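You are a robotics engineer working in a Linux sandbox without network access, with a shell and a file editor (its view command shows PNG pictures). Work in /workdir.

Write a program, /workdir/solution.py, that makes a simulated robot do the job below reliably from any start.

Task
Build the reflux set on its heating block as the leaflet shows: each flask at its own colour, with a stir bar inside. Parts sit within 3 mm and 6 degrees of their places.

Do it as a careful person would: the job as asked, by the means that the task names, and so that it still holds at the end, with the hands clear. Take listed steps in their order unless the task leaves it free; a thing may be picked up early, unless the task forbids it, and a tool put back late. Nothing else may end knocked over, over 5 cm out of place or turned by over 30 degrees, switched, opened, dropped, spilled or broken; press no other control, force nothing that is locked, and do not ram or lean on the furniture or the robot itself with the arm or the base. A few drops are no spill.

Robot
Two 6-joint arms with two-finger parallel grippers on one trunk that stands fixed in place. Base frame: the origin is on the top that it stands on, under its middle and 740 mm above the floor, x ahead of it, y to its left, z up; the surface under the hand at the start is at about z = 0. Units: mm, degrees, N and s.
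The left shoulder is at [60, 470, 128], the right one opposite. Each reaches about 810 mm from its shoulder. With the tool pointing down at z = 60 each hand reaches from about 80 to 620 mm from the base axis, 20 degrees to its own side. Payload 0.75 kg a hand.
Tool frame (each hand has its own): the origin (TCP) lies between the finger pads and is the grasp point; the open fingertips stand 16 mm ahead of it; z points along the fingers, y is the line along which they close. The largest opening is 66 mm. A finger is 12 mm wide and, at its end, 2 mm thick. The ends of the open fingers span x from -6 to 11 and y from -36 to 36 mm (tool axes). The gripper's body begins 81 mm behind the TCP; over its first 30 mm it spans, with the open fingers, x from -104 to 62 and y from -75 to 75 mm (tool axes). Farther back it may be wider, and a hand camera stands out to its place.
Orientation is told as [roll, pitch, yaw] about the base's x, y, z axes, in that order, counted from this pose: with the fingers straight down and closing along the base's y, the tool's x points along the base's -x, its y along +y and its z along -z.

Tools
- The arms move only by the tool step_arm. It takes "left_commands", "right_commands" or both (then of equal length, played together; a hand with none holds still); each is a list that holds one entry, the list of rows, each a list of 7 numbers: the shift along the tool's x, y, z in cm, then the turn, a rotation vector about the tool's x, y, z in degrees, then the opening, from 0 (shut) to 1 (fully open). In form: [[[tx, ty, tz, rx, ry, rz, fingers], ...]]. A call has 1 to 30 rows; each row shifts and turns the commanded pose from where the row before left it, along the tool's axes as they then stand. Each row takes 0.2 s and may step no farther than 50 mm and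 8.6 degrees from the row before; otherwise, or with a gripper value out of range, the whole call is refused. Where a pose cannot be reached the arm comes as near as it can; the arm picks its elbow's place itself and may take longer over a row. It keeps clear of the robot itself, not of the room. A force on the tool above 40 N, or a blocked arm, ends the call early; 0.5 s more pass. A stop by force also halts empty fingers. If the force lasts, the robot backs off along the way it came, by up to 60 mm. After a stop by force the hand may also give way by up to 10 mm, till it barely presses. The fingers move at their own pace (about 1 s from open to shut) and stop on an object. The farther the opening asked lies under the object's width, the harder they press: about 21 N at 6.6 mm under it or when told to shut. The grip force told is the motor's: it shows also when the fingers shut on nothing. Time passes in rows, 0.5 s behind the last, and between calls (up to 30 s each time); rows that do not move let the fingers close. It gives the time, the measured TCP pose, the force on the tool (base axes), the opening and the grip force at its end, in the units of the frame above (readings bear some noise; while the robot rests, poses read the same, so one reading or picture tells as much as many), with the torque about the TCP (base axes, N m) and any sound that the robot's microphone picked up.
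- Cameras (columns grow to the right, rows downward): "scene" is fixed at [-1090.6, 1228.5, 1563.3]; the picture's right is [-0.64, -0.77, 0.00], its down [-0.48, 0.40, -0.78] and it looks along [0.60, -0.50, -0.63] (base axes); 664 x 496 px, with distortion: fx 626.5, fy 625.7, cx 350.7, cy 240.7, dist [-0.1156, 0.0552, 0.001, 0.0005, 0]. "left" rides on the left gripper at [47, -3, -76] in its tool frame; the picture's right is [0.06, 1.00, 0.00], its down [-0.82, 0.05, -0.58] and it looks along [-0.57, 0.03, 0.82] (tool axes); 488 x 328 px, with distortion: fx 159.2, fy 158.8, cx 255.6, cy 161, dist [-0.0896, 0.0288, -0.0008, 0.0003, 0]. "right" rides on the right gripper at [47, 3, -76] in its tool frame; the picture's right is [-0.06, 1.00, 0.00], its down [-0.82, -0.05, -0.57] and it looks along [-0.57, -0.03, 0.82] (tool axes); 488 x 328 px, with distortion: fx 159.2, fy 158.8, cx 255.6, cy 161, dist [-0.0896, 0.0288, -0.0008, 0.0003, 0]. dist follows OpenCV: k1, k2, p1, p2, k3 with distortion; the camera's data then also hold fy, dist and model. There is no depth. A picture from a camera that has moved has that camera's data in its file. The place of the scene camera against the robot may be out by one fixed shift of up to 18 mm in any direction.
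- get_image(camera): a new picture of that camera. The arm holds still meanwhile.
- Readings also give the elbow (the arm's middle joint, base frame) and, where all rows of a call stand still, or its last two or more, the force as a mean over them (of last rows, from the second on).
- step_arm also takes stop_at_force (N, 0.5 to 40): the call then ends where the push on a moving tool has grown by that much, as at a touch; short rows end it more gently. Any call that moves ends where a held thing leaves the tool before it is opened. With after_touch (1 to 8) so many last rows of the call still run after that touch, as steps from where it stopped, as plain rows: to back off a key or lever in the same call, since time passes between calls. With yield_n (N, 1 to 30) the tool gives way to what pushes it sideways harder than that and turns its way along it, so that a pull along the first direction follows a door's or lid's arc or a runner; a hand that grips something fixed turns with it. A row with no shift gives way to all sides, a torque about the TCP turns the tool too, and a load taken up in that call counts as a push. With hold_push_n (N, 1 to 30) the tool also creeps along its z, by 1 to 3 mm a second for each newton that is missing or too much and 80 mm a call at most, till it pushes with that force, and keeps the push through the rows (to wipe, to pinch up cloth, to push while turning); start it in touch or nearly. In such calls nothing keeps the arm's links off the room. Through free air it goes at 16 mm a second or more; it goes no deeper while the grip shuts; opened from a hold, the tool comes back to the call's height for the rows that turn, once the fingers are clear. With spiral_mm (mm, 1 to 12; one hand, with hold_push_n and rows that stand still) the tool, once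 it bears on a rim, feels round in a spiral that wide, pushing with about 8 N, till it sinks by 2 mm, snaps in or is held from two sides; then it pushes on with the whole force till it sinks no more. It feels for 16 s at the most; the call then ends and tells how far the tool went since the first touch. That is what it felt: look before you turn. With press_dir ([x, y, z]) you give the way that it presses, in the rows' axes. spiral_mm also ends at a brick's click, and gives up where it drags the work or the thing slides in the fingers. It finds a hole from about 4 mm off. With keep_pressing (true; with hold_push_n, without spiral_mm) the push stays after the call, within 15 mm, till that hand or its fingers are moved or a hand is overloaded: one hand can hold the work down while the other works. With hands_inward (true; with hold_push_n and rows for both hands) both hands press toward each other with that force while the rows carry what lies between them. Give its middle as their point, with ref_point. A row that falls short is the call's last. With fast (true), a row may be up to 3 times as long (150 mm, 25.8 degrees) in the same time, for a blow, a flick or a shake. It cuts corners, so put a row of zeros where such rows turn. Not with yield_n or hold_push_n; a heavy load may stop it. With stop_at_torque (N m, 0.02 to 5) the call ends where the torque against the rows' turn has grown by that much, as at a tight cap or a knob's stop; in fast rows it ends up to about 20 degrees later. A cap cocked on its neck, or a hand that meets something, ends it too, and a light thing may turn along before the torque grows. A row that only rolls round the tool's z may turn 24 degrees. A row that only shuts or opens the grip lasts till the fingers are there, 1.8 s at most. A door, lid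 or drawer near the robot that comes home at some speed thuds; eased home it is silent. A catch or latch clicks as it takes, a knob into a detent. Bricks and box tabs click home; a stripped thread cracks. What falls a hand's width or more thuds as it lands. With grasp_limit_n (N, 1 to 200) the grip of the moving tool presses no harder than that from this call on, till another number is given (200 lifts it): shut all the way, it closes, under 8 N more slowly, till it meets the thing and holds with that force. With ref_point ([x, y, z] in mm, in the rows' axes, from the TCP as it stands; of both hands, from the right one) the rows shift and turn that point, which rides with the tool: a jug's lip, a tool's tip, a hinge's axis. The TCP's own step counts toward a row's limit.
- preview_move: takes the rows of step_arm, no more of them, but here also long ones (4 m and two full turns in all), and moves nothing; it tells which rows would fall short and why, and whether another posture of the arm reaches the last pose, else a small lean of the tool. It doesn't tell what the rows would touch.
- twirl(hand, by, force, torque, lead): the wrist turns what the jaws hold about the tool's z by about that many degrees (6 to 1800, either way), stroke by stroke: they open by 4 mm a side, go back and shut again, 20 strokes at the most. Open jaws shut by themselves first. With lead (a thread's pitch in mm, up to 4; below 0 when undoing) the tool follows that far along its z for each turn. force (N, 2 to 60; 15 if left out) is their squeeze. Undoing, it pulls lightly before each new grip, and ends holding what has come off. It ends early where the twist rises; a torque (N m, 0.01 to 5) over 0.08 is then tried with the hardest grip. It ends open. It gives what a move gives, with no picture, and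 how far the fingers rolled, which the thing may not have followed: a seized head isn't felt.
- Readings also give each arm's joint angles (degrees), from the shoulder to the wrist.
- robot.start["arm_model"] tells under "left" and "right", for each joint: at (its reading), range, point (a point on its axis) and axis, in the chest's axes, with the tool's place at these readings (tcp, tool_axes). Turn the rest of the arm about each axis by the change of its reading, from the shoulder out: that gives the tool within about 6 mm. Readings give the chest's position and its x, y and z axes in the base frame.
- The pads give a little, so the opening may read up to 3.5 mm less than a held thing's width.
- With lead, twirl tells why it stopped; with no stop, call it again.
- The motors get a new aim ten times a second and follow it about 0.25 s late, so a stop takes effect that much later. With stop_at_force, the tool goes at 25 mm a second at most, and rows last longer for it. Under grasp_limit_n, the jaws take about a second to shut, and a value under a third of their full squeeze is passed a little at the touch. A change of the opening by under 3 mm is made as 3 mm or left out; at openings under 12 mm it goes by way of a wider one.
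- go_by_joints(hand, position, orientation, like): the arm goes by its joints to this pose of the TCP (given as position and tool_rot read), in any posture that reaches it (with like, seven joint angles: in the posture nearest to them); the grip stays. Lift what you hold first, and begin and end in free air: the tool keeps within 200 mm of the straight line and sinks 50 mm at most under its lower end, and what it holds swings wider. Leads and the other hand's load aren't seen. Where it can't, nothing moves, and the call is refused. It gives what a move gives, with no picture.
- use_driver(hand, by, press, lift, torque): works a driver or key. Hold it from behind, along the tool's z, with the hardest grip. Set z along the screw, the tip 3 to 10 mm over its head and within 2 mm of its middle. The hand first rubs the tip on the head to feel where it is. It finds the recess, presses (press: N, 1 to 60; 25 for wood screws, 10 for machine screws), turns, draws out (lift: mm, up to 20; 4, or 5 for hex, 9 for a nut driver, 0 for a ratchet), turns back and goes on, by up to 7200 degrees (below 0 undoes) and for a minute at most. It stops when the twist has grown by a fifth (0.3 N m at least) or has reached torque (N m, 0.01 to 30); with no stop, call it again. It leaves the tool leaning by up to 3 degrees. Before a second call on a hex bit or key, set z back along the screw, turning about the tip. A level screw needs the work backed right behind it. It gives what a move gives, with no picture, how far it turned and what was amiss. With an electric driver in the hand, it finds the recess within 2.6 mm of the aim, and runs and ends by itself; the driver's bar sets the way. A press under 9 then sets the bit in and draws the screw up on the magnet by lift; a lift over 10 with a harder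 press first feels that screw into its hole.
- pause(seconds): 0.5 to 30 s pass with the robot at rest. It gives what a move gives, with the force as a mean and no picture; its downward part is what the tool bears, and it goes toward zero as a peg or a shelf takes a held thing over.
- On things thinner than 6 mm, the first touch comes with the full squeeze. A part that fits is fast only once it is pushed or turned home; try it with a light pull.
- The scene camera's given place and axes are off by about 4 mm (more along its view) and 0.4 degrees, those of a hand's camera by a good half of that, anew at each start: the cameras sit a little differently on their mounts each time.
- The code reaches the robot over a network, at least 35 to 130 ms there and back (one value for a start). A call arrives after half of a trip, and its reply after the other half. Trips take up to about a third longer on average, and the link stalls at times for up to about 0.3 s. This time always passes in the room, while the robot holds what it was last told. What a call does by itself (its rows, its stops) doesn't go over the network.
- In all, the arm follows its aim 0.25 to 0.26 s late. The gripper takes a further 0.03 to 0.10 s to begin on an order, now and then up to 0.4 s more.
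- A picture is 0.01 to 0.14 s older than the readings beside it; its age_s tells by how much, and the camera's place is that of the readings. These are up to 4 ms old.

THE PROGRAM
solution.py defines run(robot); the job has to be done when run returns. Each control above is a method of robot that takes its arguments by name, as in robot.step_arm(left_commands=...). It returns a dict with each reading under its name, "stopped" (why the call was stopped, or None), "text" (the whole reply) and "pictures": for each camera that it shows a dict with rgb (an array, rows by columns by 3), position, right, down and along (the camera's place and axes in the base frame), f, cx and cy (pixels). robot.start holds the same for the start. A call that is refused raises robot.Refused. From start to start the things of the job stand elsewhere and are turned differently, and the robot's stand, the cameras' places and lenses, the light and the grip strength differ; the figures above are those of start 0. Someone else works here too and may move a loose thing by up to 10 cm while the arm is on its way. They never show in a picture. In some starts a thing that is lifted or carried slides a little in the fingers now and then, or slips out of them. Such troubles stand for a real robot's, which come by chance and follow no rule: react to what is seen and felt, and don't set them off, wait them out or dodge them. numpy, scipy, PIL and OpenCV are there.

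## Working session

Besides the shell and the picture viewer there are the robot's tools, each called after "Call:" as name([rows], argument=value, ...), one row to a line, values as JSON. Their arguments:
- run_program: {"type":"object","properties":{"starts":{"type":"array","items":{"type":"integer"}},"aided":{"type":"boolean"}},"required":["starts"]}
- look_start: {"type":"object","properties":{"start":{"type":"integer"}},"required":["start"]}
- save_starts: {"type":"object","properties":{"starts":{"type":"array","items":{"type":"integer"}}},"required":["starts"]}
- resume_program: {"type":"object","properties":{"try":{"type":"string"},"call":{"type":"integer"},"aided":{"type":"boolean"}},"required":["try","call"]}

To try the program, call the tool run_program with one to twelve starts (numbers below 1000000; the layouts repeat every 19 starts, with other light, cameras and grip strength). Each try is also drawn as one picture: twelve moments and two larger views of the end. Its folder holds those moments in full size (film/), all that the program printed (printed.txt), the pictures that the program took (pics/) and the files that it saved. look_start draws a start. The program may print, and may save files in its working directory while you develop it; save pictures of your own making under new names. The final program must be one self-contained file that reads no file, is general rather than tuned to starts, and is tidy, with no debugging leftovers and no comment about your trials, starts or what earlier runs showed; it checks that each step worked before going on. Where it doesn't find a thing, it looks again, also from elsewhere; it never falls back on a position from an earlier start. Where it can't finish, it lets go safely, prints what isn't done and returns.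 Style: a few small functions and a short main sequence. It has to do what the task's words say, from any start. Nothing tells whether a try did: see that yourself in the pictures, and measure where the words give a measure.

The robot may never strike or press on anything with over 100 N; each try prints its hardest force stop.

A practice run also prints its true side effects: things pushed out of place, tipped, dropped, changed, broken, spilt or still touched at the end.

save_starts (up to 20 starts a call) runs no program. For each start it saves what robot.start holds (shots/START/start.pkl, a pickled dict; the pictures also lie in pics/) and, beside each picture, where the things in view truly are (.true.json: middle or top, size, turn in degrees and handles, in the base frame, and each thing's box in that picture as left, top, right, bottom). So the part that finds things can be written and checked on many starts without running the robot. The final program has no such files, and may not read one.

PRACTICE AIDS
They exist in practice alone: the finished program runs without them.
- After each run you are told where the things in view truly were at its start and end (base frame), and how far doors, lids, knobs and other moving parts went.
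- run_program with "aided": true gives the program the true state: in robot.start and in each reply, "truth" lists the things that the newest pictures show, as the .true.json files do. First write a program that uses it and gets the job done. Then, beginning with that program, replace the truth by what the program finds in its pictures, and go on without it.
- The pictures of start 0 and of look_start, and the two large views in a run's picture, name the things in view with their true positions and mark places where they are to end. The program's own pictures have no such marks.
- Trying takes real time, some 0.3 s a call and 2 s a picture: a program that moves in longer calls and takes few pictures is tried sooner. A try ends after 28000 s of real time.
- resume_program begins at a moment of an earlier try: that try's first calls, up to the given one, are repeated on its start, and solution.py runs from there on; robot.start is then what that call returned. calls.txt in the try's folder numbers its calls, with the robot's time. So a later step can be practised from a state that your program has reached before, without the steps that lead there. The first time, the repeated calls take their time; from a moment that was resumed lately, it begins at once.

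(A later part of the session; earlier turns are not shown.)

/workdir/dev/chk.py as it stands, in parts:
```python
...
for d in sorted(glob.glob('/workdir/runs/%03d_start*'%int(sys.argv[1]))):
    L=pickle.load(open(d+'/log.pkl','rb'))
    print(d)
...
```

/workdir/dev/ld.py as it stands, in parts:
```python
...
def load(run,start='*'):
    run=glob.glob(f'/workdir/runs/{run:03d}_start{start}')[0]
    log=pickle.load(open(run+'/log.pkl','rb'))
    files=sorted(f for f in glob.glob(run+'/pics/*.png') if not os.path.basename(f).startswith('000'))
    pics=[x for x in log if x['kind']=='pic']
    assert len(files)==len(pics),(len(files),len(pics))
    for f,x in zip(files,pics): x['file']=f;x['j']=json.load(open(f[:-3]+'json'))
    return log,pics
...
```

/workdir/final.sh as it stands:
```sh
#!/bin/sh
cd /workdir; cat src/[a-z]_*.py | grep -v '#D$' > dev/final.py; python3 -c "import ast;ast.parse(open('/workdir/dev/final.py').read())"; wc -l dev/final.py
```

Call:
run_program(starts=[215,216,217,219,220,221,222,224,225,226,227,223], aided=true)

```text
start 215: the program ran to its end; ended at 1311 s after 875 calls; force stops 0; side effects: none; picture: runs/017_start215/film.png
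truly, at the start (base frame, mm): red-banded flask middle [325.0, 372.0, 34.0], turned -98.0 degrees; short stir bar middle [216.0, 366.0, 4.0], turned -21.0 degrees; air condenser middle [318.0, -169.0, 70.0], turned -95.0 degrees; guard tube middle [398.0, -279.0, 34.0], turned -104.0 degrees; blue-banded flask middle [366.0, 293.0, 34.0], turned 74.0 degrees; air condenser middle [314.0, -224.0, 70.0], turned -95.0 degrees; guard tube middle [129.0, -322.0, 34.0], turned 139.0 degrees; green-banded flask middle [290.0, 259.0, 34.0], turned 73.0 degrees; short stir bar middle [237.0, 230.0, 4.0], turned -48.0 degrees; air condenser middle [310.0, -279.0, 70.0], turned -95.0 degrees; guard tube middle [343.0, -52.0, 34.0], turned 150.0 degrees; dial thermometer middle [401.0, -197.0, 9.0], turned 147.0 degrees; reflux leaflet middle [529.0, 116.0, 133.0], turned -97.0 degrees; condenser stand middle [314.0, -224.0, 15.0], turned -95.0 degrees; guard tube stand middle [218.0, -240.0, 17.0], turned -90.0 degrees; stir bar stand middle [117.0, 223.0, 7.0], turned -94.0 degrees
truly, at the end (base frame, mm): red-banded flask middle [258.0, 131.0, 81.0], turned -98.0 degrees; air condenser middle [259.0, -7.0, 155.0], turned -39.0 degrees; guard tube middle [258.0, 131.0, 229.0], turned -123.0 degrees; blue-banded flask middle [259.0, 62.0, 81.0], turned 61.0 degrees; air condenser middle [259.0, 62.0, 155.0], turned -105.0 degrees; guard tube middle [259.0, 62.0, 229.0], turned -129.0 degrees; green-banded flask middle [259.0, -7.0, 81.0], turned -7.0 degrees; air condenser middle [258.0, 131.0, 155.0], turned -126.0 degrees; guard tube middle [260.0, -7.0, 229.0], turned 108.0 degrees; dial thermometer middle [258.0, -58.0, 69.0], turned 90.0 degrees; guard tube stand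 middle [218.0, -240.0, 17.0], turned -90.0 degrees; condenser stand middle [313.0, -224.0, 15.0], turned -95.0 degrees; stir bar stand middle [117.0, 224.0, 7.0], turned -94.0 degrees
 0.56 -0.61 -0.56] view 205
   last 0.78 err [0.   0.16 0.18] [0.22 0.34 0.27] gap 20.3
   place 0.4 [ 0.63  0.53 -0.57] [ 81.  13.  79. -44.  50.  58.] sides [[7], [1]] 4 view 206
   grip 0.56 [ 0.89 -0.24 -1.3 ] 2.2 loose 0.85 [ 2.09 -0.18 -0.78] 4.8
   host 0.55 moved [-0.01  0.03 -0.04] left [0.02 0.36 2.44 0.  ]
   inspect 0.74 foot [ 1.19  1.62 -0.04] tilt 1.6
  loose guard tube [342.49 -56.69  34.04] 1 0.67
1240 guard tube right [342.49 -56.69  34.04] view 253 call 832
   measure 0.43 moved [-0.4   0.07 -0.4 ]
   grasp 1.3 w 22/48 lean 25 [-0.43  0.01 -0.9 ] view 255
   last 0.82 err [ 0.47 -0.57 -0.87] [ 0.09 -0.06  0.05] gap 20.5
   place 0.2 [-0.32  0.27 -0.91] [ 57.  31.  37.  26. 107. -74.] sides [[15], [10]] 14 view 256
   grip 0.56 [ 1.91  0.16 -1.  ] 3.0 loose 0.85 [0.51 0.04 6.26] 1.5
   host 0.72 moved [-0.23  0.24 -0.37] left [ 0.16 -0.09 -1.74  0.  ]
   inspect 0.61 foot [ 0.22 -0.46 -0.38] tilt 0.4
The reflux set is built.
END t 1311.0 views 263 calls 875 real 851

start 216: the program ran to its end; ended at 1142 s after 775 calls; force stops 0; side effects: none; picture: runs/017_start216/film.png
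truly, at the start (base frame, mm): red-banded flask middle [402.0, 303.0, 34.0], turned -85.0 degrees; short stir bar middle [150.0, 351.0, 4.0], turned 23.0 degrees; air condenser middle [362.0, -209.0, 70.0], turned -79.0 degrees; guard tube middle [182.0, -242.0, 34.0], turned -40.0 degrees; blue-banded flask middle [231.0, 397.0, 34.0], turned 96.0 degrees; short stir bar middle [168.0, 214.0, 18.0], turned -72.0 degrees; air condenser middle [373.0, -263.0, 70.0], turned -79.0 degrees; guard tube middle [278.0, -156.0, 34.0], turned 159.0 degrees; green-banded flask middle [414.0, 156.0, 34.0], turned 34.0 degrees; short stir bar middle [412.0, 79.0, 4.0], turned -33.0 degrees; air condenser middle [383.0, -317.0, 70.0], turned -79.0 degrees; guard tube middle [448.0, -223.0, 34.0], turned 163.0 degrees; dial thermometer middle [484.0, -175.0, 9.0], turned -89.0 degrees; condenser stand middle [373.0, -263.0, 15.0], turned -79.0 degrees; guard tube stand middle [268.0, -290.0, 17.0], turned -90.0 degrees; stir bar stand middle [168.0, 214.0, 7.0], turned -72.0 degrees
truly, at the end (base frame, mm): red-banded flask middle [309.0, 79.0, 81.0], turned -97.0 degrees; short stir bar middle [302.0, -56.0, 54.0], turned -93.0 degrees; air condenser middle [309.0, 79.0, 155.0], turned 3.0 degrees; guard tube middle [308.0, 13.0, 229.0], turned 21.0 degrees; blue-banded flask middle [308.0, 13.0, 81.0], turned -17.0 degrees; air condenser middle [308.0, -55.0, 155.0], turned -20.0 degrees; guard tube middle [308.0, -55.0, 229.0], turned 170.0 degrees; green-banded flask middle [308.0, -55.0, 81.0], turned -12.0 degrees; air condenser middle [308.0, 13.0, 155.0], turned -99.0 degrees; guard tube middle [309.0, 79.0, 229.0], turned 153.0 degrees; dial thermometer middle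 [308.0, -108.0, 69.0], turned 80.0 degrees; guard tube stand middle [268.0, -290.0, 17.0], turned -90.0 degrees; condenser stand middle [372.0, -265.0, 15.0], turned -79.0 degrees; stir bar stand middle [168.0, 216.0, 7.0], turned -72.0 degrees
7 -0.28 -0.32]
   grasp 0.4 w 22/48 lean 55 [ 0.7  -0.42 -0.57] view 200
   last 0.82 err [ 0.49 -0.21 -0.61] [-0.16 -0.96  0.33] gap 20.7
   place 0.4 [ 0.7   0.4  -0.59] [ 75.  10.  82. -45.  54.  61.] sides [[6], [0]] 3 view 201
   grip 0.47 [ 0.04 -0.09 -0.01] 0.1 loose 0.64 [ 0.04 -0.15  0.06] 2.8
   host 0.55 moved [-0.21 -0.4   0.48] left [ 2.99  0.78 -0.12  0.  ]
   inspect 0.66 foot [ 0.17  0.2  -0.56] tilt 0.1
1077 guard tube right [ 275.81 -158.33   34.33] view 208 call 730
   measure 0.64 moved [ 0.04 -0.31 -0.36]
   grasp 1.0 w 22/48 lean 45 [ 0.01  0.71 -0.7 ] view 210
   last 0.71 err [0.57 0.81 0.27] [ 0.09 -0.32  0.55] gap 20.9
   place 0.3 [ 0.    0.7  -0.71] [ 47.   2.  88.  34.  59. -52.] sides [[13], [5]] 9 view 211
   grip 0.40 [ 2.14 -0.25 -2.33] 4.4 loose 0.59 [ 2.65 -0.12 -0.27] 4.2
   host 0.66 moved [0.05 0.38 0.14] left [0.93 0.99 3.81 0.  ]
   inspect 0.63 foot [-1.45  1.9  -0.08] tilt 3.2
The reflux set is built.
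END t 1141.8 views 218 calls 775 real 797

start 217: the program ran to its end; ended at 1020 s after 667 calls; force stops 0; side effects: none; picture: runs/017_start217/film.png
truly, at the start (base frame, mm): red-banded flask middle [360.0, 284.0, 34.0], turned -63.0 degrees; short stir bar middle [219.0, 329.0, 4.0], turned -176.0 degrees; air condenser middle [258.0, -169.0, 70.0], turned -78.0 degrees; guard tube middle [-38.0, -134.0, 11.0], turned 104.0 degrees; blue-banded flask middle [278.0, 342.0, 34.0], turned -85.0 degrees; short stir bar middle [236.0, 215.0, 4.0], turned -123.0 degrees; air condenser middle [270.0, -223.0, 70.0], turned -78.0 degrees; guard tube middle [339.0, -66.0, 34.0], turned 33.0 degrees; green-banded flask middle [368.0, 90.0, 34.0], turned -119.0 degrees; short stir bar middle [75.0, 198.0, 4.0], turned -168.0 degrees; air condenser middle [281.0, -277.0, 70.0], turned -78.0 degrees; guard tube middle [350.0, -166.0, 34.0], turned 2.0 degrees; dial thermometer middle [323.0, -346.0, 9.0], turned -12.0 degrees; condenser stand middle [270.0, -223.0, 15.0], turned -78.0 degrees; reflux leaflet middle [546.0, 1.0, 133.0], turned -86.0 degrees; guard tube stand middle [54.0, -200.0, 17.0], turned -76.0 degrees
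truly, at the end (base frame, mm): red-banded flask middle [209.0, 129.0, 81.0], turned -91.0 degrees; short stir bar middle [210.0, 65.0, 54.0], turned -21.0 degrees; air condenser middle [209.0, 129.0, 155.0], turned 12.0 degrees; guard tube middle [-38.0, -134.0, 11.0], turned 104.0 degrees; blue-banded flask middle [209.0, 62.0, 81.0], turned -89.0 degrees; short stir bar middle [210.0, -6.0, 63.0], turned -81.0 degrees; air condenser middle [270.0, -224.0, 70.0], turned -78.0 degrees; guard tube middle [339.0, -66.0, 34.0], turned 33.0 degrees; green-banded flask middle [209.0, -7.0, 81.0], turned -148.0 degrees; air condenser middle [209.0, 62.0, 155.0], turned -112.0 degrees; guard tube middle [350.0, -166.0, 34.0], turned 2.0 degrees; dial thermometer middle [208.0, -58.0, 69.0], turned 143.0 degrees; stir bar stand middle [158.0, 300.0, 7.0], turned -90.0 degrees; condenser stand middle [270.0, -224.0, 15.0], turned -78.0 degrees; guard tube stand middle [54.0, -200.0, 17.0], turned -76.0 degrees
t be gripped.
958 condenser left [208.18 176.77  14.  ] view 190 call 635
   measure 0.23 moved [-0.43 -0.59  0.03]
   again 0.47 moved [-3.4  -0.45  0.22]
Trying again, since the condenser cannot be gripped.
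969 condenser left [204.78 176.33  14.23] view 192 call 641
   measure 0.52 moved [-0.1  -0.11 -0.57]
Trying again, since the condenser cannot be gripped.
981 condenser left [204.68 176.22  13.66] view 194 call 647
   measure 0.48 moved [ 0.12  0.03 -0.14]
   again 0.48 moved [ 0.12  0.03 -0.14]
Trying again, since the condenser cannot be gripped.
992 condenser left [204.8  176.25  13.52] view 196 call 653
   measure 0.57 moved [1.7  0.4  2.81]
Trying again, since the condenser cannot be gripped.
1003 condenser left [206.51 176.64  16.33] view 198 call 659
   measure 0.40 moved [ 0.21 -0.11  0.44]
   again 0.47 moved [ 0.23 -0.07  0.11]
Trying again, since the condenser cannot be gripped.
Stopped, since a condenser could not be built in.
END t 1019.7 views 200 calls 667 real 751

start 219: the program ran to its end; ended at 1293 s after 849 calls; force stops 0; side effects: none; picture: runs/017_start219/film.png
truly, at the start (base frame, mm): red-banded flask middle [336.0, 317.0, 34.0], turned 175.0 degrees; short stir bar middle [166.0, 190.0, 4.0], turned -47.0 degrees; air condenser middle [368.0, -263.0, 70.0], turned -65.0 degrees; guard tube middle [410.0, 79.0, 34.0], turned -55.0 degrees; blue-banded flask middle [538.0, 321.0, 34.0], turned -145.0 degrees; short stir bar middle [185.0, 314.0, 4.0], turned 37.0 degrees; air condenser middle [391.0, -313.0, 70.0], turned -65.0 degrees; guard tube middle [400.0, -58.0, 34.0], turned -11.0 degrees; green-banded flask middle [505.0, 192.0, 34.0], turned -170.0 degrees; short stir bar middle [419.0, 125.0, 4.0], turned 93.0 degrees; air condenser middle [414.0, -363.0, 70.0], turned -65.0 degrees; guard tube middle [67.0, -259.0, 34.0], turned -5.0 degrees; dial thermometer middle [98.0, -115.0, 9.0],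 turned 2.0 degrees; stir bar stand middle [258.0, 250.0, 7.0], turned -90.0 degrees; guard tube stand middle [140.0, -175.0, 17.0], turned -120.0 degrees; condenser stand middle [391.0, -313.0, 15.0], turned -65.0 degrees
truly, at the end (base frame, mm): red-banded flask middle [308.0, 80.0, 81.0], turned -171.0 degrees; air condenser middle [308.0, 80.0, 155.0], turned 30.0 degrees; guard tube middle [308.0, 80.0, 229.0], turned -47.0 degrees; blue-banded flask middle [309.0, 11.0, 81.0], turned 152.0 degrees; air condenser middle [309.0, 11.0, 155.0], turned 8.0 degrees; guard tube middle [309.0, 11.0, 229.0], turned -12.0 degrees; green-banded flask middle [308.0, -56.0, 81.0], turned 130.0 degrees; short stir bar middle [304.0, 20.0, 54.0], turned -52.0 degrees; air condenser middle [308.0, -55.0, 155.0], turned -65.0 degrees; guard tube middle [308.0, -56.0, 229.0], turned -121.0 degrees; dial thermometer middle [308.0, -108.0, 69.0], turned 71.0 degrees; condenser stand middle [391.0, -313.0, 15.0], turned -65.0 degrees; stir bar stand middle [258.0, 250.0, 7.0], turned -90.0 degrees; guard tube stand middle [140.0, -175.0, 17.0], turned -120.0 degrees
3]
   grasp 0.8 w 22/36 lean 55 [-0.53  0.62 -0.57] view 240
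   last 0.70 err [ 0.82  0.8  -0.75] [-0.1  -0.32 -0.15] gap 20.7
   place 0.2 [-0.52  0.63 -0.58] [ 43.  34.  45.  55.  94. -79.] sides [[], [10]] 13 view 241
   grip 0.37 [-1.03 -0.26  1.5 ] -2.5 loose 0.58 [-1.12 -0.24 -0.81] 6.5
   host 0.59 moved [ 0.13  0.67 -0.19] left [-1.32  1.7  -1.57  0.  ]
   inspect 0.51 foot [ 0.99  0.31 -0.18] tilt 1.2
1212 guard tube right [  72.3  -261.17   34.44] view 247 call 798
   measure 0.59 moved [-0.61  0.54 -1.36]
   grasp 1.4 w 22/48 lean 45 [-0.63 -0.3  -0.71] view 249
   last 0.60 err [ 0.13 -0.87 -0.16] [-0.45  0.71  0.14] gap 20.7
   place 0.3 [ 0.    0.72 -0.7 ] [ 45.   3.  87.  36.  60. -55.] sides [[13], [5]] 9 view 250
   grip 0.77 [ 0.5   0.17 -0.59] 1.1 loose 0.79 [ 0.58  0.17 -0.7 ] 1.9
   host 0.61 moved [ 0.15  0.06 -0.08] left [ 0.3   2.45 -0.21  0.  ]
   inspect 0.64 foot [ 1.6   1.13 -0.09] tilt 1.7
The reflux set is built.
END t 1292.9 views 257 calls 849 real 826

start 220: the program ran to its end; ended at 1330 s after 855 calls; force stops 0; side effects: none; picture: runs/017_start220/film.png
truly, at the start (base frame, mm): red-banded flask middle [479.0, 283.0, 34.0], turned -118.0 degrees; short stir bar middle [146.0, 282.0, 4.0], turned -85.0 degrees; air condenser middle [374.0, -104.0, 70.0], turned -102.0 degrees; guard tube middle [451.0, 43.0, 34.0], turned 114.0 degrees; blue-banded flask middle [266.0, 486.0, 34.0], turned -55.0 degrees; short stir bar middle [75.0, 272.0, 4.0], turned -16.0 degrees; air condenser middle [362.0, -158.0, 70.0], turned -102.0 degrees; guard tube middle [105.0, -70.0, 11.0], turned 96.0 degrees; green-banded flask middle [407.0, 239.0, 34.0], turned 91.0 degrees; short stir bar middle [186.0, 238.0, 4.0], turned 118.0 degrees; air condenser middle [351.0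, -211.0, 70.0], turned -102.0 degrees; guard tube middle [272.0, -307.0, 34.0], turned -23.0 degrees; dial thermometer middle [454.0, -215.0, 8.0], turned 7.0 degrees; condenser stand middle [362.0, -158.0, 15.0], turned -102.0 degrees; guard tube stand middle [168.0, -148.0, 17.0], turned -99.0 degrees; stir bar stand middle [258.0, 350.0, 7.0], turned -90.0 degrees
truly, at the end (base frame, mm): red-banded flask middle [308.0, 180.0, 81.0], turned -158.0 degrees; air condenser middle [308.0, 180.0, 155.0], turned -178.0 degrees; guard tube middle [308.0, 180.0, 229.0], turned 80.0 degrees; blue-banded flask middle [309.0, 111.0, 81.0], turned -178.0 degrees; air condenser middle [309.0, 111.0, 155.0], turned -14.0 degrees; guard tube middle [308.0, 43.0, 229.0], turned 9.0 degrees; green-banded flask middle [309.0, 43.0, 81.0], turned 50.0 degrees; short stir bar middle [306.0, 180.0, 54.0], turned 131.0 degrees; air condenser middle [308.0, 43.0, 155.0], turned -124.0 degrees; guard tube middle [309.0, 111.0, 229.0], turned -79.0 degrees; dial thermometer middle [308.0, -8.0, 69.0], turned 139.0 degrees; stir bar stand middle [258.0, 350.0, 7.0], turned -90.0 degrees; condenser stand middle [362.0, -157.0, 15.0], turned -102.0 degrees; guard tube stand middle [168.0, -148.0, 17.0], turned -99.0 degrees
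-3.7 ]
   grasp 0.7 w 22/48 lean 55 [-0.76  0.31 -0.58] view 241
   last 0.82 err [-0.07 -0.89  0.18] [-0.27  1.02  0.24] gap 20.5
   place 0.5 [-0.14  0.82 -0.56] [ 56.  30.  53.  42.  58. -54.] sides [[11], [6]] 10 view 242
   grip 0.57 [ 0.38  0.21 -0.58] 1.0 loose 0.62 [-1.78  0.13  2.01] -4.4
   host 0.59 moved [-0.18  0.48  0.01] left [ 0.75 -0.16  3.16  0.  ]
   inspect 0.67 foot [ 1.19  2.13 -0.1 ] tilt 2.8
1254 guard tube right [106.99 -66.9    9.76] view 249 call 809
   measure 0.66 moved [-0.26 -0.55  0.17]
   grasp 2.4 w 22/48 lean 105 [-0.24 -0.03 -0.97] view 251
   last 0.81 err [ 0.61 -0.61 -0.61] [-0.01  1.15  0.12] gap 20.5
   place 0.4 [-0.33  0.9   0.28] [  46.   27.   91.  117.   76. -126.] sides [[14], [8]] 11 view 252
   grip 0.40 [0.04 0.11 0.39] -0.6 loose 0.42 [-0.05  0.07  1.87] -1.5
   host 0.00 moved [0. 0. 0.] left [ 0.51 -0.09 -0.04  0.  ]
   inspect 0.70 foot [-0.07  2.45 -0.67] tilt 2.1
The reflux set is built.
END t 1330.0 views 259 calls 855 real 855

start 221: the program ran to its end; ended at 1112 s after 753 calls; force stops 0; side effects: none; picture: runs/017_start221/film.png
truly, at the start (base frame, mm): red-banded flask middle [347.0, 339.0, 34.0], turned -97.0 degrees; short stir bar middle [402.0, 435.0, 4.0], turned 117.0 degrees; air condenser middle [393.0, -113.0, 70.0], turned -94.0 degrees; guard tube middle [426.0, -39.0, 34.0], turned -98.0 degrees; blue-banded flask middle [308.0, 513.0, 34.0], turned -42.0 degrees; short stir bar middle [114.0, 305.0, 4.0], turned 50.0 degrees; air condenser middle [389.0, -167.0, 70.0], turned -94.0 degrees; guard tube middle [315.0, -193.0, 34.0], turned 25.0 degrees; green-banded flask middle [426.0, 205.0, 34.0], turned -25.0 degrees; short stir bar middle [99.0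, 207.0, 4.0], turned 42.0 degrees; air condenser middle [385.0, -222.0, 70.0], turned -94.0 degrees; guard tube middle [461.0, -144.0, 34.0], turned -62.0 degrees; dial thermometer middle [212.0, -291.0, 39.0], turned 163.0 degrees; condenser stand middle [389.0, -167.0, 15.0], turned -94.0 degrees; stir bar stand middle [258.0, 350.0, 7.0], turned -90.0 degrees; guard tube stand middle [163.0, -207.0, 17.0], turned -62.0 degrees
truly, at the end (base frame, mm): red-banded flask middle [308.0, 180.0, 81.0], turned -101.0 degrees; air condenser middle [309.0, 43.0, 155.0], turned -59.0 degrees; guard tube middle [309.0, 112.0, 229.0], turned -149.0 degrees; blue-banded flask middle [309.0, 112.0, 81.0], turned -163.0 degrees; short stir bar middle [308.0, 42.0, 63.0], turned -58.0 degrees; air condenser middle [309.0, 112.0, 155.0], turned -127.0 degrees; guard tube middle [309.0, 43.0, 229.0], turned 20.0 degrees; green-banded flask middle [309.0, 43.0, 81.0], turned -69.0 degrees; short stir bar middle [308.0, 118.0, 54.0], turned -140.0 degrees; air condenser middle [308.0, 179.0, 155.0], turned -161.0 degrees; guard tube middle [309.0, 179.0, 229.0], turned -114.0 degrees; dial thermometer middle [308.0, -8.0, 69.0], turned 133.0 degrees; stir bar stand middle [258.0, 350.0, 7.0], turned -90.0 degrees; guard tube stand middle [163.0, -207.0, 17.0], turned -62.0 degrees; condenser stand middle [389.0, -168.0, 15.0], turned -94.0 degrees; reflux leaflet middle [606.0, 224.0, 133.0], turned -99.0 degrees
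.71]
   grasp 0.8 w 22/48 lean 45 [-0.45  0.55 -0.7 ] view 197
   last 0.76 err [1.19 0.28 0.19] [-0.02 -2.26  1.09] gap 20.4
   place 0.3 [ 0.12  0.67 -0.73] [ 63.  33.  40.  12.  66. -18.] sides [[9], [4]] 8 view 198
   grip 0.25 [ 0.11 -0.06 -0.1 ] 0.2 loose 0.26 [-4.   -0.05  4.23] -7.8
   host 0.69 moved [-0.29 -0.55  0.13] left [-0.87 -0.32 -3.45  0.  ]
   inspect 0.69 foot [ 0.66  0.92 -0.14] tilt 1.8
1045 guard tube right [ 321.01 -192.79   34.35] view 205 call 707
   measure 0.65 moved [-0.72  0.56 -1.01]
   grasp 0.6 w 22/48 lean 55 [-0.23  0.79 -0.57] view 207
   last 0.78 err [-1.15  0.7  -0.22] [-0.4   0.49 -0.78] gap 20.4
   place 0.4 [-0.14  0.81 -0.57] [ 51.  17.  72.  47.  58. -64.] sides [[13], [7]] 10 view 208
   grip 0.58 [-1.38 -0.02  1.87] -3.3 loose 0.68 [-1.17 -0.03  0.54] 1.8
   host 0.68 moved [-0.24  0.19  0.21] left [-1.61  1.75 -1.11  0.  ]
   inspect 0.66 foot [ 0.29  0.9  -0.47] tilt 2.2
The reflux set is built.
END t 1111.7 views 215 calls 753 real 777

start 222: the program ran to its end; ended at 1210 s after 765 calls; force stops 0; side effects: none; picture: runs/017_start222/film.png
truly, at the start (base frame, mm): red-banded flask middle [339.0, 257.0, 34.0], turned 3.0 degrees; short stir bar middle [381.0, 318.0, 4.0], turned -4.0 degrees; air condenser middle [313.0, -190.0, 70.0], turned -79.0 degrees; guard tube middle [376.0, 15.0, 11.0], turned 88.0 degrees; blue-banded flask middle [318.0, 459.0, 34.0], turned 88.0 degrees; short stir bar middle [304.0, 297.0, 4.0], turned -100.0 degrees; air condenser middle [323.0, -244.0, 70.0], turned -79.0 degrees; guard tube middle [335.0, -90.0, 34.0], turned 175.0 degrees; green-banded flask middle [383.0, 135.0, 34.0], turned -115.0 degrees; air condenser middle [333.0, -298.0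, 70.0], turned -79.0 degrees; guard tube middle [419.0, -263.0, 34.0], turned -117.0 degrees; dial thermometer middle [61.0, -270.0, 9.0], turned -138.0 degrees; condenser stand middle [323.0, -244.0, 15.0], turned -79.0 degrees; stir bar stand middle [208.0, 300.0, 7.0], turned -90.0 degrees; reflux leaflet middle [623.0, 2.0, 133.0], turned -92.0 degrees; guard tube stand middle [99.0, -233.0, 17.0], turned -60.0 degrees
truly, at the end (base frame, mm): red-banded flask middle [258.0, 129.0, 81.0], turned -14.0 degrees; air condenser middle [258.0, 129.0, 155.0], turned 24.0 degrees; guard tube middle [259.0, -6.0, 229.0], turned -119.0 degrees; blue-banded flask middle [257.0, 61.0, 81.0], turned 84.0 degrees; short stir bar middle [261.0, 65.0, 54.0], turned 157.0 degrees; air condenser middle [257.0, 61.0, 155.0], turned 3.0 degrees; guard tube middle [257.0, 61.0, 229.0], turned 163.0 degrees; green-banded flask middle [259.0, -6.0, 81.0], turned -154.0 degrees; air condenser middle [259.0, -6.0, 155.0], turned -89.0 degrees; guard tube middle [258.0, 129.0, 229.0], turned -6.0 degrees; dial thermometer middle [258.0, -58.0, 69.0], turned 90.0 degrees; stir bar stand middle [208.0, 300.0, 7.0], turned -90.0 degrees; condenser stand middle [323.0, -245.0, 15.0], turned -79.0 degrees; guard tube stand middle [99.0, -233.0, 17.0], turned -60.0 degrees
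.06 -0.54]
   grasp 0.4 w 22/48 lean 55 [-0.56  0.6  -0.57] view 199
   last 0.68 err [-0.39  0.04  0.54] [-0.3  -0.32 -0.23] gap 20.5
   place 0.2 [-0.41  0.71 -0.58] [ 54.  24.  61.  51.  73. -72.] sides [[14], [8]] 12 view 200
   grip 0.60 [-0.35 -0.2   0.45] -0.8 loose 0.79 [ 0.03 -0.17 -0.88] 4.4
   host 0.71 moved [-0.13 -0.13  0.38] left [-1.68  2.81 -1.13  0.  ]
   inspect 0.67 foot [1.03 1.76 0.22] tilt 3.0
1131 guard tube right [374.1   17.35  10.06] view 207 call 720
   measure 0.65 moved [-1.69  0.29 -0.95]
   grasp 2.2 w 22/48 lean 95 [ 0.07 -0.   -1.  ] view 209
   last 0.79 err [-0.03 -0.89 -0.87] [ 0.14  0.83 -0.11] gap 20.5
   place 0.6 [-0.76  0.64  0.1 ] [  44.   30.   78.   94.   98. -108.] sides [[16], [10]] 14 view 210
   grip 0.51 [ 0.08 -0.39  0.43] -0.6 loose 0.72 [ 1.38 -0.48  0.5 ] -1.5
   host 0.00 moved [0. 0. 0.] left [1.34 0.4  1.77 0.  ]
   inspect 0.65 foot [-2.29  1.7  -0.58] tilt 2.8
The reflux set is built.
END t 1209.9 views 217 calls 765 real 793

start 224: the program ran to its end; ended at 1139 s after 755 calls; force stops 0; side effects: none; picture: runs/017_start224/film.png
truly, at the start (base frame, mm): red-banded flask middle [349.0, 300.0, 34.0], turned -126.0 degrees; air condenser middle [344.0, -172.0, 70.0], turned -94.0 degrees; guard tube middle [272.0, -174.0, 34.0], turned 130.0 degrees; blue-banded flask middle [374.0, 402.0, 34.0], turned -171.0 degrees; short stir bar middle [291.0, 237.0, 4.0], turned -43.0 degrees; air condenser middle [340.0, -227.0, 70.0], turned -94.0 degrees; guard tube middle [268.0, -221.0, 11.0], turned -90.0 degrees; green-banded flask middle [385.0, 82.0, 34.0], turned 94.0 degrees; short stir bar middle [138.0, 110.0, 4.0], turned -70.0 degrees; air condenser middle [336.0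, -282.0, 70.0], turned -94.0 degrees; guard tube middle [353.0, -86.0, 34.0], turned 16.0 degrees; dial thermometer middle [141.0, -268.0, 9.0], turned -18.0 degrees; reflux leaflet middle [542.0, 118.0, 133.0], turned -87.0 degrees; condenser stand middle [340.0, -227.0, 15.0], turned -94.0 degrees; guard tube stand middle [218.0, -240.0, 17.0], turned -90.0 degrees; stir bar stand middle [198.0, 335.0, 7.0], turned -63.0 degrees
truly, at the end (base frame, mm): red-banded flask middle [258.0, 129.0, 81.0], turned -143.0 degrees; short stir bar middle [266.0, -5.0, 54.0], turned 128.0 degrees; air condenser middle [258.0, 129.0, 155.0], turned -6.0 degrees; guard tube middle [257.0, 63.0, 229.0], turned -175.0 degrees; blue-banded flask middle [257.0, 63.0, 81.0], turned 96.0 degrees; air condenser middle [257.0, 63.0, 155.0], turned -5.0 degrees; guard tube middle [259.0, -5.0, 229.0], turned 6.0 degrees; green-banded flask middle [259.0, -5.0, 81.0], turned 66.0 degrees; short stir bar middle [256.0, 65.0, 54.0], turned -124.0 degrees; air condenser middle [259.0, -5.0, 155.0], turned -109.0 degrees; guard tube middle [258.0, 129.0, 229.0], turned -14.0 degrees; dial thermometer middle [258.0, -58.0, 69.0], turned 158.0 degrees; stir bar stand middle [198.0, 335.0, 7.0], turned -63.0 degrees; guard tube stand middle [216.0, -239.0, 17.0], turned -92.0 degrees; condenser stand middle [339.0, -227.0, 15.0], turned -94.0 degrees
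1.09]
   grasp 1.0 w 22/48 lean 45 [ 0.71 -0.06 -0.7 ] view 199
   last 0.66 err [-0.07  1.    0.05] [ 0.14 -0.11 -0.05] gap 20.6
   place 0.4 [ 0.45  0.54 -0.71] [ 76.  16.  69. -22.  55.  32.] sides [[9], [1]] 5 view 200
   grip 0.57 [-1.01  0.05  0.96] -1.9 loose 0.67 [-0.48  0.03 -1.36] 1.5
   host 0.71 moved [-0.11  0.46 -0.58] left [ 3.41  2.55 -0.89  0.  ]
   inspect 0.71 foot [ 0.8   2.13 -0.96] tilt 1.8
1069 guard tube right [ 279.64 -216.93   10.5 ] view 207 call 710
   measure 0.52 moved [-1.48 -0.17 -0.32]
   grasp 1.0 w 22/48 lean 65 [-0.43 -0.   -0.9 ] view 209
   last 0.58 err [-0.82 -0.22 -0.3 ] [ 0.22 -0.8  -0.36] gap 20.4
   place 0.3 [-0.31  0.85 -0.44] [ 48.   7.  92.  66.  61. -86.] sides [[14], [8]] 11 view 210
   grip 0.46 [-0.22 -0.09  0.4 ] -0.6 loose 0.72 [-0.75  0.05 -3.3 ] 2.7
   host 0.66 moved [-0.2   0.01 -0.  ] left [0.79 0.58 1.05 0.  ]
   inspect 0.67 foot [ 0.3   3.35 -0.19] tilt 2.5
The reflux set is built.
END t 1138.9 views 217 calls 755 real 807

start 225: the program ran to its end; ended at 1133 s after 753 calls; force stops 0; side effects: none; picture: runs/017_start225/film.png
truly, at the start (base frame, mm): red-banded flask middle [336.0, 388.0, 34.0], turned -66.0 degrees; short stir bar middle [121.0, 267.0, 4.0], turned -170.0 degrees; air condenser middle [453.0, -74.0, 70.0], turned -93.0 degrees; guard tube middle [281.0, -188.0, 11.0], turned -130.0 degrees; blue-banded flask middle [325.0, 461.0, 34.0], turned -156.0 degrees; short stir bar middle [121.0, 321.0, 4.0], turned 47.0 degrees; air condenser middle [450.0, -129.0, 70.0], turned -93.0 degrees; guard tube middle [413.0, -323.0, 34.0], turned -65.0 degrees; green-banded flask middle [439.0, 179.0, 34.0], turned -67.0 degrees; short stir bar middle [275.0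, 246.0, 4.0], turned -51.0 degrees; air condenser middle [448.0, -184.0, 70.0], turned -93.0 degrees; guard tube middle [453.0, -290.0, 34.0], turned 8.0 degrees; dial thermometer middle [38.0, -270.0, 9.0], turned 88.0 degrees; condenser stand middle [450.0, -129.0, 15.0], turned -93.0 degrees; guard tube stand middle [168.0, -208.0, 17.0], turned -124.0 degrees; stir bar stand middle [258.0, 350.0, 7.0], turned -90.0 degrees
truly, at the end (base frame, mm): red-banded flask middle [311.0, 197.0, 84.0], turned -55.0 degrees; short stir bar middle [278.0, 125.0, 67.0], turned -163.0 degrees; air condenser middle [453.0, -74.0, 70.0], turned -93.0 degrees; guard tube middle [281.0, -188.0, 11.0], turned -130.0 degrees; blue-banded flask middle [309.0, 111.0, 81.0], turned -168.0 degrees; air condenser middle [450.0, -129.0, 70.0], turned -93.0 degrees; guard tube middle [413.0, -323.0, 34.0], turned -65.0 degrees; green-banded flask middle [309.0, 43.0, 81.0], turned -98.0 degrees; short stir bar middle [286.0, 87.0, 67.0], turned 163.0 degrees; air condenser middle [448.0, -184.0, 70.0], turned -93.0 degrees; guard tube middle [453.0, -290.0, 34.0], turned 8.0 degrees; dial thermometer middle [38.0, -270.0, 9.0], turned 88.0 degrees; stir bar stand middle [258.0, 350.0, 7.0], turned -90.0 degrees; guard tube stand middle [168.0, -208.0, 17.0], turned -124.0 degrees
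2.59 -287.2    34.89] 0 0.55
  loose stir bar [-61.19 -48.81   3.88] 90 0.53
985 stir bar right [-61.19 -48.81   3.88] view 243 call 663
   measure 0.44 moved [1.89 1.44 0.26]
   again 0.44 moved [1.89 1.44 0.26]
Trying again, since the stir bar is no longer where it was.
  loose thermometer [  46.91 -268.51    8.01] 76 0.59
  loose condenser [ 456.42 -182.15   68.92] 0 0.75
  loose condenser [ 459.05 -126.97   68.65] 0 0.74
  loose condenser [461.75 -71.9   68.69] 0 0.63
  loose guard tube [ 422.25 -320.45   35.16] 0 0.62
  loose guard tube [ 290.11 -186.3    10.44] 90 0.59
  loose guard tube [ 462.59 -287.2    34.89] 0 0.55
  loose stir bar [-61.47 -45.55   3.67] 90 0.61
1128 stir bar left [-61.47 -45.55   3.67] view 285 call 752
Trying again, since the left hand cannot look there.
1133 stir bar left [-61.47 -45.55   3.67] view 285 call 753
Trying again, since the left hand cannot look there.
Stopped, since a stir bar could not be built in.
END t 1133.3 views 285 calls 753 real 805

start 226: the program ran to its end; ended at 1263 s after 799 calls; force stops 0; side effects: rf pipe0 is still touched; picture: runs/017_start226/film.png
truly, at the start (base frame, mm): red-banded flask middle [348.0, 269.0, 34.0], turned 63.0 degrees; short stir bar middle [169.0, 366.0, 18.0], turned -95.0 degrees; air condenser middle [275.0, -209.0, 70.0], turned -91.0 degrees; guard tube middle [164.0, -124.0, 28.0], turned 131.0 degrees; blue-banded flask middle [302.0, 425.0, 34.0], turned 88.0 degrees; short stir bar middle [-15.0, 267.0, 4.0], turned 157.0 degrees; air condenser middle [274.0, -264.0, 70.0], turned -91.0 degrees; guard tube middle [287.0, -70.0, 34.0], turned -42.0 degrees; green-banded flask middle [321.0, 141.0, 34.0], turned 164.0 degrees; short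 stir bar middle [136.0, 212.0, 4.0], turned 111.0 degrees; air condenser middle [273.0, -319.0, 70.0], turned -91.0 degrees; guard tube middle [282.0, 13.0, 34.0], turned -114.0 degrees; dial thermometer middle [331.0, -75.0, 9.0], turned 136.0 degrees; condenser stand middle [274.0, -264.0, 15.0], turned -91.0 degrees; guard tube stand middle [168.0, -240.0, 17.0], turned -90.0 degrees; reflux leaflet middle [556.0, 14.0, 133.0], turned -91.0 degrees
truly, at the end (base frame, mm): red-banded flask middle [207.0, 129.0, 81.0], turned 52.0 degrees; short stir bar middle [209.0, 3.0, 54.0], turned -80.0 degrees; air condenser middle [284.0, -468.0, 226.0], turned -11.0 degrees; guard tube middle [164.0, -124.0, 28.0], turned 131.0 degrees; blue-banded flask middle [208.0, 61.0, 81.0], turned 18.0 degrees; air condenser middle [277.0, -261.0, 70.0], turned -93.0 degrees; guard tube middle [287.0, -70.0, 34.0], turned -42.0 degrees; green-banded flask middle [208.0, -7.0, 81.0], turned 111.0 degrees; short stir bar middle [209.0, 69.0, 54.0], turned 37.0 degrees; air condenser middle [274.0, -316.0, 70.0], turned -93.0 degrees; guard tube middle [282.0, 13.0, 34.0], turned -114.0 degrees; dial thermometer middle [208.0, -58.0, 69.0], turned -81.0 degrees; stir bar stand middle [168.0, 335.0, 7.0], turned -96.0 degrees; condenser stand middle [277.0, -261.0, 15.0], turned -93.0 degrees; guard tube stand middle [168.0, -240.0, 17.0], turned -90.0 degrees
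.06 -0.21] 0.2 loose 0.23 [-8.71 -0.01  7.12] -8.6
   host 0.42 moved [-1.04 -0.08 -0.4 ] left [ 1.99  1.08 28.99  0.  ]
   grip 0.22 [-0.4   0.01  0.4 ] -0.5 loose 0.27 [-0.41  0.05 -0.65] 0.3
   host 0.40 moved [-1.19 -0.13 -0.51] left [ 3.61  3.69 31.17  0.  ]
   grip 0.24 [-0.62  0.03  0.61] -0.7 loose 0.24 [-0.6   0.07  0.49] -0.4
   host 0.41 moved [-1.38 -0.15 -0.6 ] left [ 2.5   1.84 28.63  0.  ]
   grip 0.20 [-0.58 -0.04  0.55] -0.6 loose 0.23 [-6.99  0.03  5.93] -7.4
   host 0.39 moved [-1.47 -0.16 -0.55] left [ 2.3   4.69 31.72  0.  ]
   grip 0.24 [-0.32  0.07  0.31] -0.4 loose 0.25 [-6.8  -0.01  5.67] -7.2
   host 0.40 moved [-1.6  -0.21 -0.5 ] left [ 3.2   4.55 31.19  0.  ]
   grip 0.19 [-1.38  0.03  1.26] -1.5 loose 0.21 [ 5.02 -0.08 -5.42] 6.4
   host 0.40 moved [-1.74 -0.28 -0.41] left [ 2.43  2.6  30.14  0.  ]
Trying again, since the condenser does not go into its place.
Stopped, since there is no free spot for the condenser.
END t 1262.7 views 270 calls 799 real 832

start 227: the program ran to its end; ended at 1101 s after 751 calls; force stops 0; side effects: none; picture: runs/017_start227/film.png
truly, at the start (base frame, mm): red-banded flask middle [426.0, 260.0, 34.0], turned 132.0 degrees; short stir bar middle [371.0, 323.0, 4.0], turned 99.0 degrees; air condenser middle [339.0, -197.0, 70.0], turned -69.0 degrees; guard tube middle [394.0, 120.0, 34.0], turned 137.0 degrees; blue-banded flask middle [457.0, 424.0, 34.0], turned -32.0 degrees; short stir bar middle [148.0, 196.0, 4.0], turned -99.0 degrees; air condenser middle [359.0, -249.0, 70.0], turned -69.0 degrees; guard tube middle [239.0, -354.0, 34.0], turned 125.0 degrees; green-banded flask middle [334.0, 235.0, 34.0], turned -48.0 degrees; short stir bar middle [284.0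, 265.0, 4.0], turned -46.0 degrees; air condenser middle [378.0, -300.0, 70.0], turned -69.0 degrees; guard tube middle [397.0, -51.0, 34.0], turned 33.0 degrees; dial thermometer middle [330.0, -58.0, 9.0], turned 6.0 degrees; reflux leaflet middle [611.0, -37.0, 133.0], turned -96.0 degrees; condenser stand middle [359.0, -249.0, 15.0], turned -69.0 degrees; guard tube stand middle [222.0, -257.0, 17.0], turned -104.0 degrees
truly, at the end (base frame, mm): red-banded flask middle [257.0, 130.0, 81.0], turned 92.0 degrees; air condenser middle [258.0, 63.0, 155.0], turned 18.0 degrees; guard tube middle [257.0, 131.0, 229.0], turned 149.0 degrees; blue-banded flask middle [258.0, 63.0, 81.0], turned -111.0 degrees; short stir bar middle [260.0, 61.0, 54.0], turned -4.0 degrees; air condenser middle [259.0, -6.0, 155.0], turned -81.0 degrees; guard tube middle [259.0, -6.0, 229.0], turned 100.0 degrees; green-banded flask middle [259.0, -6.0, 81.0], turned -135.0 degrees; short stir bar middle [262.0, -11.0, 54.0], turned -151.0 degrees; air condenser middle [257.0, 130.0, 155.0], turned -83.0 degrees; guard tube middle [258.0, 63.0, 229.0], turned 31.0 degrees; dial thermometer middle [258.0, -58.0, 69.0], turned 118.0 degrees; stir bar stand middle [208.0, 300.0, 7.0], turned -90.0 degrees; guard tube stand middle [222.0, -257.0, 17.0], turned -104.0 degrees; condenser stand middle [358.0, -249.0, 15.0], turned -69.0 degrees
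-1.48]
   grasp 0.4 w 22/48 lean 55 [-0.54  0.61 -0.58] view 195
   last 0.74 err [0.04 0.3  0.54] [ 0.24 -0.05  0.29] gap 20.5
   place 0.2 [-0.53  0.63 -0.57] [ 53.  33.  47.  53.  85. -74.] sides [[14], [9]] 13 view 196
   grip 0.37 [-1.96 -0.5   2.51] -4.4 loose 0.66 [-1.47 -0.37 -0.83] 1.4
   host 0.70 moved [-0.44 -0.14  0.41] left [-0.18  2.31  0.04  0.  ]
   inspect 0.61 foot [-0.4   1.83 -0.47] tilt 1.1
1022 guard tube right [ 241.23 -353.28   33.84] view 203 call 702
   measure 0.61 moved [ 0.79 -0.33 -0.32]
   grasp 1.2 w 22/48 lean 55 [-0.6   0.56 -0.57] view 205
   last 0.73 err [ 0.52 -0.14 -0.18] [0.4  0.71 1.13] gap 20.5
   place 0.5 [-0.28  0.78 -0.56] [ 50.   8.  86.  53.  63. -75.] sides [[14], [7]] 11 view 206
   grip 0.52 [ 0.27 -0.04 -0.52] 0.8 loose 0.58 [ 0.51 -0.   -1.81] 2.5
   host 0.67 moved [-0.2   0.42  0.36] left [-1.34  2.4   1.22  0.  ]
   inspect 0.60 foot [ 0.82  1.45 -0.06] tilt 1.7
The reflux set is built.
END t 1101.2 views 213 calls 751 real 770

start 223: the program ran to its end; ended at 1167 s after 769 calls; force stops 0; side effects: none; picture: runs/017_start223/film.png
truly, at the start (base frame, mm): red-banded flask middle [375.0, 334.0, 34.0], turned 1.0 degrees; short stir bar middle [305.0, 288.0, 4.0], turned -176.0 degrees; air condenser middle [310.0, -179.0, 70.0], turned -94.0 degrees; guard tube middle [403.0, -265.0, 34.0], turned -91.0 degrees; blue-banded flask middle [427.0, 466.0, 34.0], turned 127.0 degrees; short stir bar middle [364.0, 288.0, 4.0], turned 63.0 degrees; air condenser middle [306.0, -234.0, 70.0], turned -94.0 degrees; guard tube middle [112.0, -322.0, 34.0], turned -94.0 degrees; green-banded flask middle [363.0, 217.0, 34.0], turned -1.0 degrees; short stir bar middle [384.0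, 155.0, 4.0], turned -159.0 degrees; air condenser middle [303.0, -289.0, 70.0], turned -94.0 degrees; guard tube middle [387.0, 3.0, 34.0], turned 54.0 degrees; dial thermometer middle [411.0, -219.0, 9.0], turned 171.0 degrees; condenser stand middle [306.0, -234.0, 15.0], turned -94.0 degrees; reflux leaflet middle [571.0, 16.0, 133.0], turned -89.0 degrees; stir bar stand middle [208.0, 300.0, 7.0], turned -90.0 degrees
truly, at the end (base frame, mm): red-banded flask middle [259.0, 130.0, 81.0], turned -15.0 degrees; short stir bar middle [261.0, 69.0, 62.0], turned 9.0 degrees; air condenser middle [259.0, 129.0, 155.0], turned 4.0 degrees; guard tube middle [259.0, 129.0, 229.0], turned 26.0 degrees; blue-banded flask middle [259.0, 63.0, 81.0], turned 25.0 degrees; short stir bar middle [259.0, -8.0, 63.0], turned 175.0 degrees; air condenser middle [259.0, 63.0, 155.0], turned -1.0 degrees; guard tube middle [259.0, -7.0, 229.0], turned -177.0 degrees; green-banded flask middle [259.0, -7.0, 81.0], turned -49.0 degrees; air condenser middle [259.0, -7.0, 155.0], turned -115.0 degrees; guard tube middle [259.0, 63.0, 229.0], turned 63.0 degrees; dial thermometer middle [258.0, -58.0, 69.0], turned -179.0 degrees; stir bar stand middle [208.0, 300.0, 7.0], turned -90.0 degrees; condenser stand middle [306.0, -234.0, 15.0], turned -94.0 degrees; guard tube stand middle [170.0, -249.0, 17.0], turned -105.0 degrees
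.26 -0.62]
   grasp 0.5 w 22/48 lean 55 [-0.28  0.77 -0.57] view 199
   last 0.80 err [0.49 1.25 0.02] [-0.27 -0.65 -0.19] gap 20.3
   place 0.2 [-0.41  0.7  -0.58] [ 54.  26.  59.  50.  74. -71.] sides [[13], [8]] 12 view 200
   grip 0.64 [ 0.87  0.2  -1.35] 2.3 loose 0.69 [ 0.96  0.21 -1.58] 3.2
   host 0.69 moved [ 0.06  0.02 -0.06] left [0.35 1.71 0.14 0.  ]
   inspect 0.67 foot [1.27 1.32 0.19] tilt 1.9
1087 guard tube right [ 115.06 -320.37   34.7 ] view 207 call 722
   measure 0.60 moved [ 0.34  0.04 -1.84]
   grasp 2.2 w 22/48 lean 35 [-0.56 -0.04 -0.83] view 209
   last 0.62 err [ 0.22  0.33 -0.01] [ 0.1   0.43 -0.45] gap 20.3
   place 0.5 [-0.1   0.57 -0.81] [ 58.  11.  72.  24.  71. -45.] sides [[14], [6]] 10 view 210
   grip 0.68 [-1.49 -0.19  1.03] -2.5 loose 0.77 [-1.6  -0.29  2.77] 0.3
   host 0.72 moved [ 0.05 -0.02 -0.11] left [-1.24  1.74 -0.42  0.  ]
   inspect 0.59 foot [ 1.08  0.76 -0.01] tilt 2.3
The reflux set is built.
END t 1166.9 views 217 calls 769 real 799
```

```bash
cd /workdir
cat > dev/hist.py <<'E'
"history of true places per thing name: python3 hist.py run start [name]"
import sys,glob,pickle,numpy as np
d=glob.glob('/workdir/runs/%03d_start%s'%(int(sys.argv[1]),sys.argv[2]))[0];L=pickle.load(open(d+'/log.pkl','rb'))
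H=[]
lo,hi=(int(sys.argv[4]),int(sys.argv[5])) if len(sys.argv)>4 else (0,9999)
for i,x in enumerate(L['views']):
    for t in x['truth'] or []:
        if len(sys.argv)>3 and sys.argv[3] not in t['name']: continue
        for h in H:
            if h[0]==t['name'] and np.abs(np.subtract(h[1],t['centre'])).max()<=1 and abs(h[2]-t['tilt'])<2: h[4]=i;break
        else: H.append([t['name'],t['centre'],t['tilt'],i,i])
for h in H:
    if lo<=h[3]<=hi: print(h[0][:16],np.int32(h[1]),'tilt',h[2],'views',h[3],h[4])
E
grep -v "^  loose" runs/017_start217/printed.txt | cut -c1-150 | awk '/condenser/{f=1} f' | head -60; python3 dev/hist.py 17 217 cond
```

```text
805 condenser right [ 261.67 -168.71   68.72] view 166 call 532
   measure 0.52 moved [-0.72 -0.28  0.09]
   grasp 0.4 w 28/54 lean 45 [ 0.54 -0.45 -0.71] view 168
   last 0.50 err [0.17 0.11 0.13] [ 0.33 -0.32  0.15] gap 26.5
   place 0.3 [ 0.45  0.54 -0.71] [ 83.  27.  65. -29.  52.  43.] sides [[9], [2]] 5 view 169
   grip 0.84 [-0.32  0.15  0.3 ] -0.3 loose 0.92 [0.03 0.12 1.67] 0.9
   host 0.57 moved [0.56 0.13 0.07] left [ 2.28  2.46 -0.78  0.  ]
   inspect 0.70 foot [ 1.8   1.45 -0.36] tilt 0.5
866 condenser right [ 284.46 -276.48   68.43] view 176 call 577
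   measure 0.59 moved [-0.19 -0.27  0.45]
   grasp 0.5 w 28/54 lean 45 [-0.63  0.32 -0.71] view 178
   last 0.42 err [0.41 1.3  0.33] [-0.36 -0.74  0.5 ] gap 26.5
   place 0.4 [-0.35  0.6  -0.72] [ 61.  21.  74.  42.  65. -71.] sides [[15], [8]] 12 view 179
   grip 0.42 [ 0.8   0.38 -0.82] 0.9 loose 0.54 [ 0.83  0.35 -1.03] 1.2
   host 0.52 moved [ 0.29  0.37 -0.38] left [0.49 2.03 0.34 0.  ]
   inspect 0.66 foot [ 0.65  0.8  -0.03] tilt 0.4
928 condenser left [211.99 177.16  12.98] view 186 call 621
   measure 0.47 moved [-1.16 -0.24  0.02]
   again 0.47 moved [-1.16 -0.24  0.02]
Trying again, since the condenser cannot be gripped.
947 condenser left [210.83 176.92  13.  ] view 188 call 629
   measure 0.40 moved [1.06 0.08 0.02]
   again 0.47 moved [-2.65 -0.15  1.  ]
Trying again, since the condenser cannot be gripped.
958 condenser left [208.18 176.77  14.  ] view 190 call 635
   measure 0.23 moved [-0.43 -0.59  0.03]
   again 0.47 moved [-3.4  -0.45  0.22]
Trying again, since the condenser cannot be gripped.
969 condenser left [204.78 176.33  14.23] view 192 call 641
   measure 0.52 moved [-0.1  -0.11 -0.57]
Trying again, since the condenser cannot be gripped.
981 condenser left [204.68 176.22  13.66] view 194 call 647
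   measure 0.48 moved [ 0.12  0.03 -0.14]
   again 0.48 moved [ 0.12  0.03 -0.14]
Trying again, since the condenser cannot be gripped.
992 condenser left [204.8  176.25  13.52] view 196 call 653
   measure 0.57 moved [1.7  0.4  2.81]
Trying again, since the condenser cannot be gripped.
1003 condenser left [206.51 176.64  16.33] view 198 call 659
   measure 0.40 moved [ 0.21 -0.11  0.44]
   again 0.47 moved [ 0.23 -0.07  0.11]
Trying again, since the condenser cannot be gripped.
Stopped, since a condenser could not be built in.
END t 1019.7 views 200 calls 667 real 751                                                                                                             
air condenser [ 258 -169   70] tilt 0 views 0 168
air condenser [ 270 -223   70] tilt 0 views 0 199
air condenser [ 281 -277   70] tilt 0 views 0 178
condenser stand [ 270 -223   15] tilt 0 views 0 199
air condenser [209 129 200] tilt 1 views 169 169
air condenser [209 127 197] tilt 1 views 170 170
air condenser [204 127 203] tilt 0 views 171 171
air condenser [209 130 155] tilt 0 views 172 199
air condenser [209  60 196] tilt 2 views 179 179
air condenser [206  65 201] tilt 3 views 180 180
air condenser [211  60 204] tilt 1 views 181 181
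air condenser [210  63 155] tilt 2 views 182 182
air condenser [209  62 155] tilt 0 views 183 199
```

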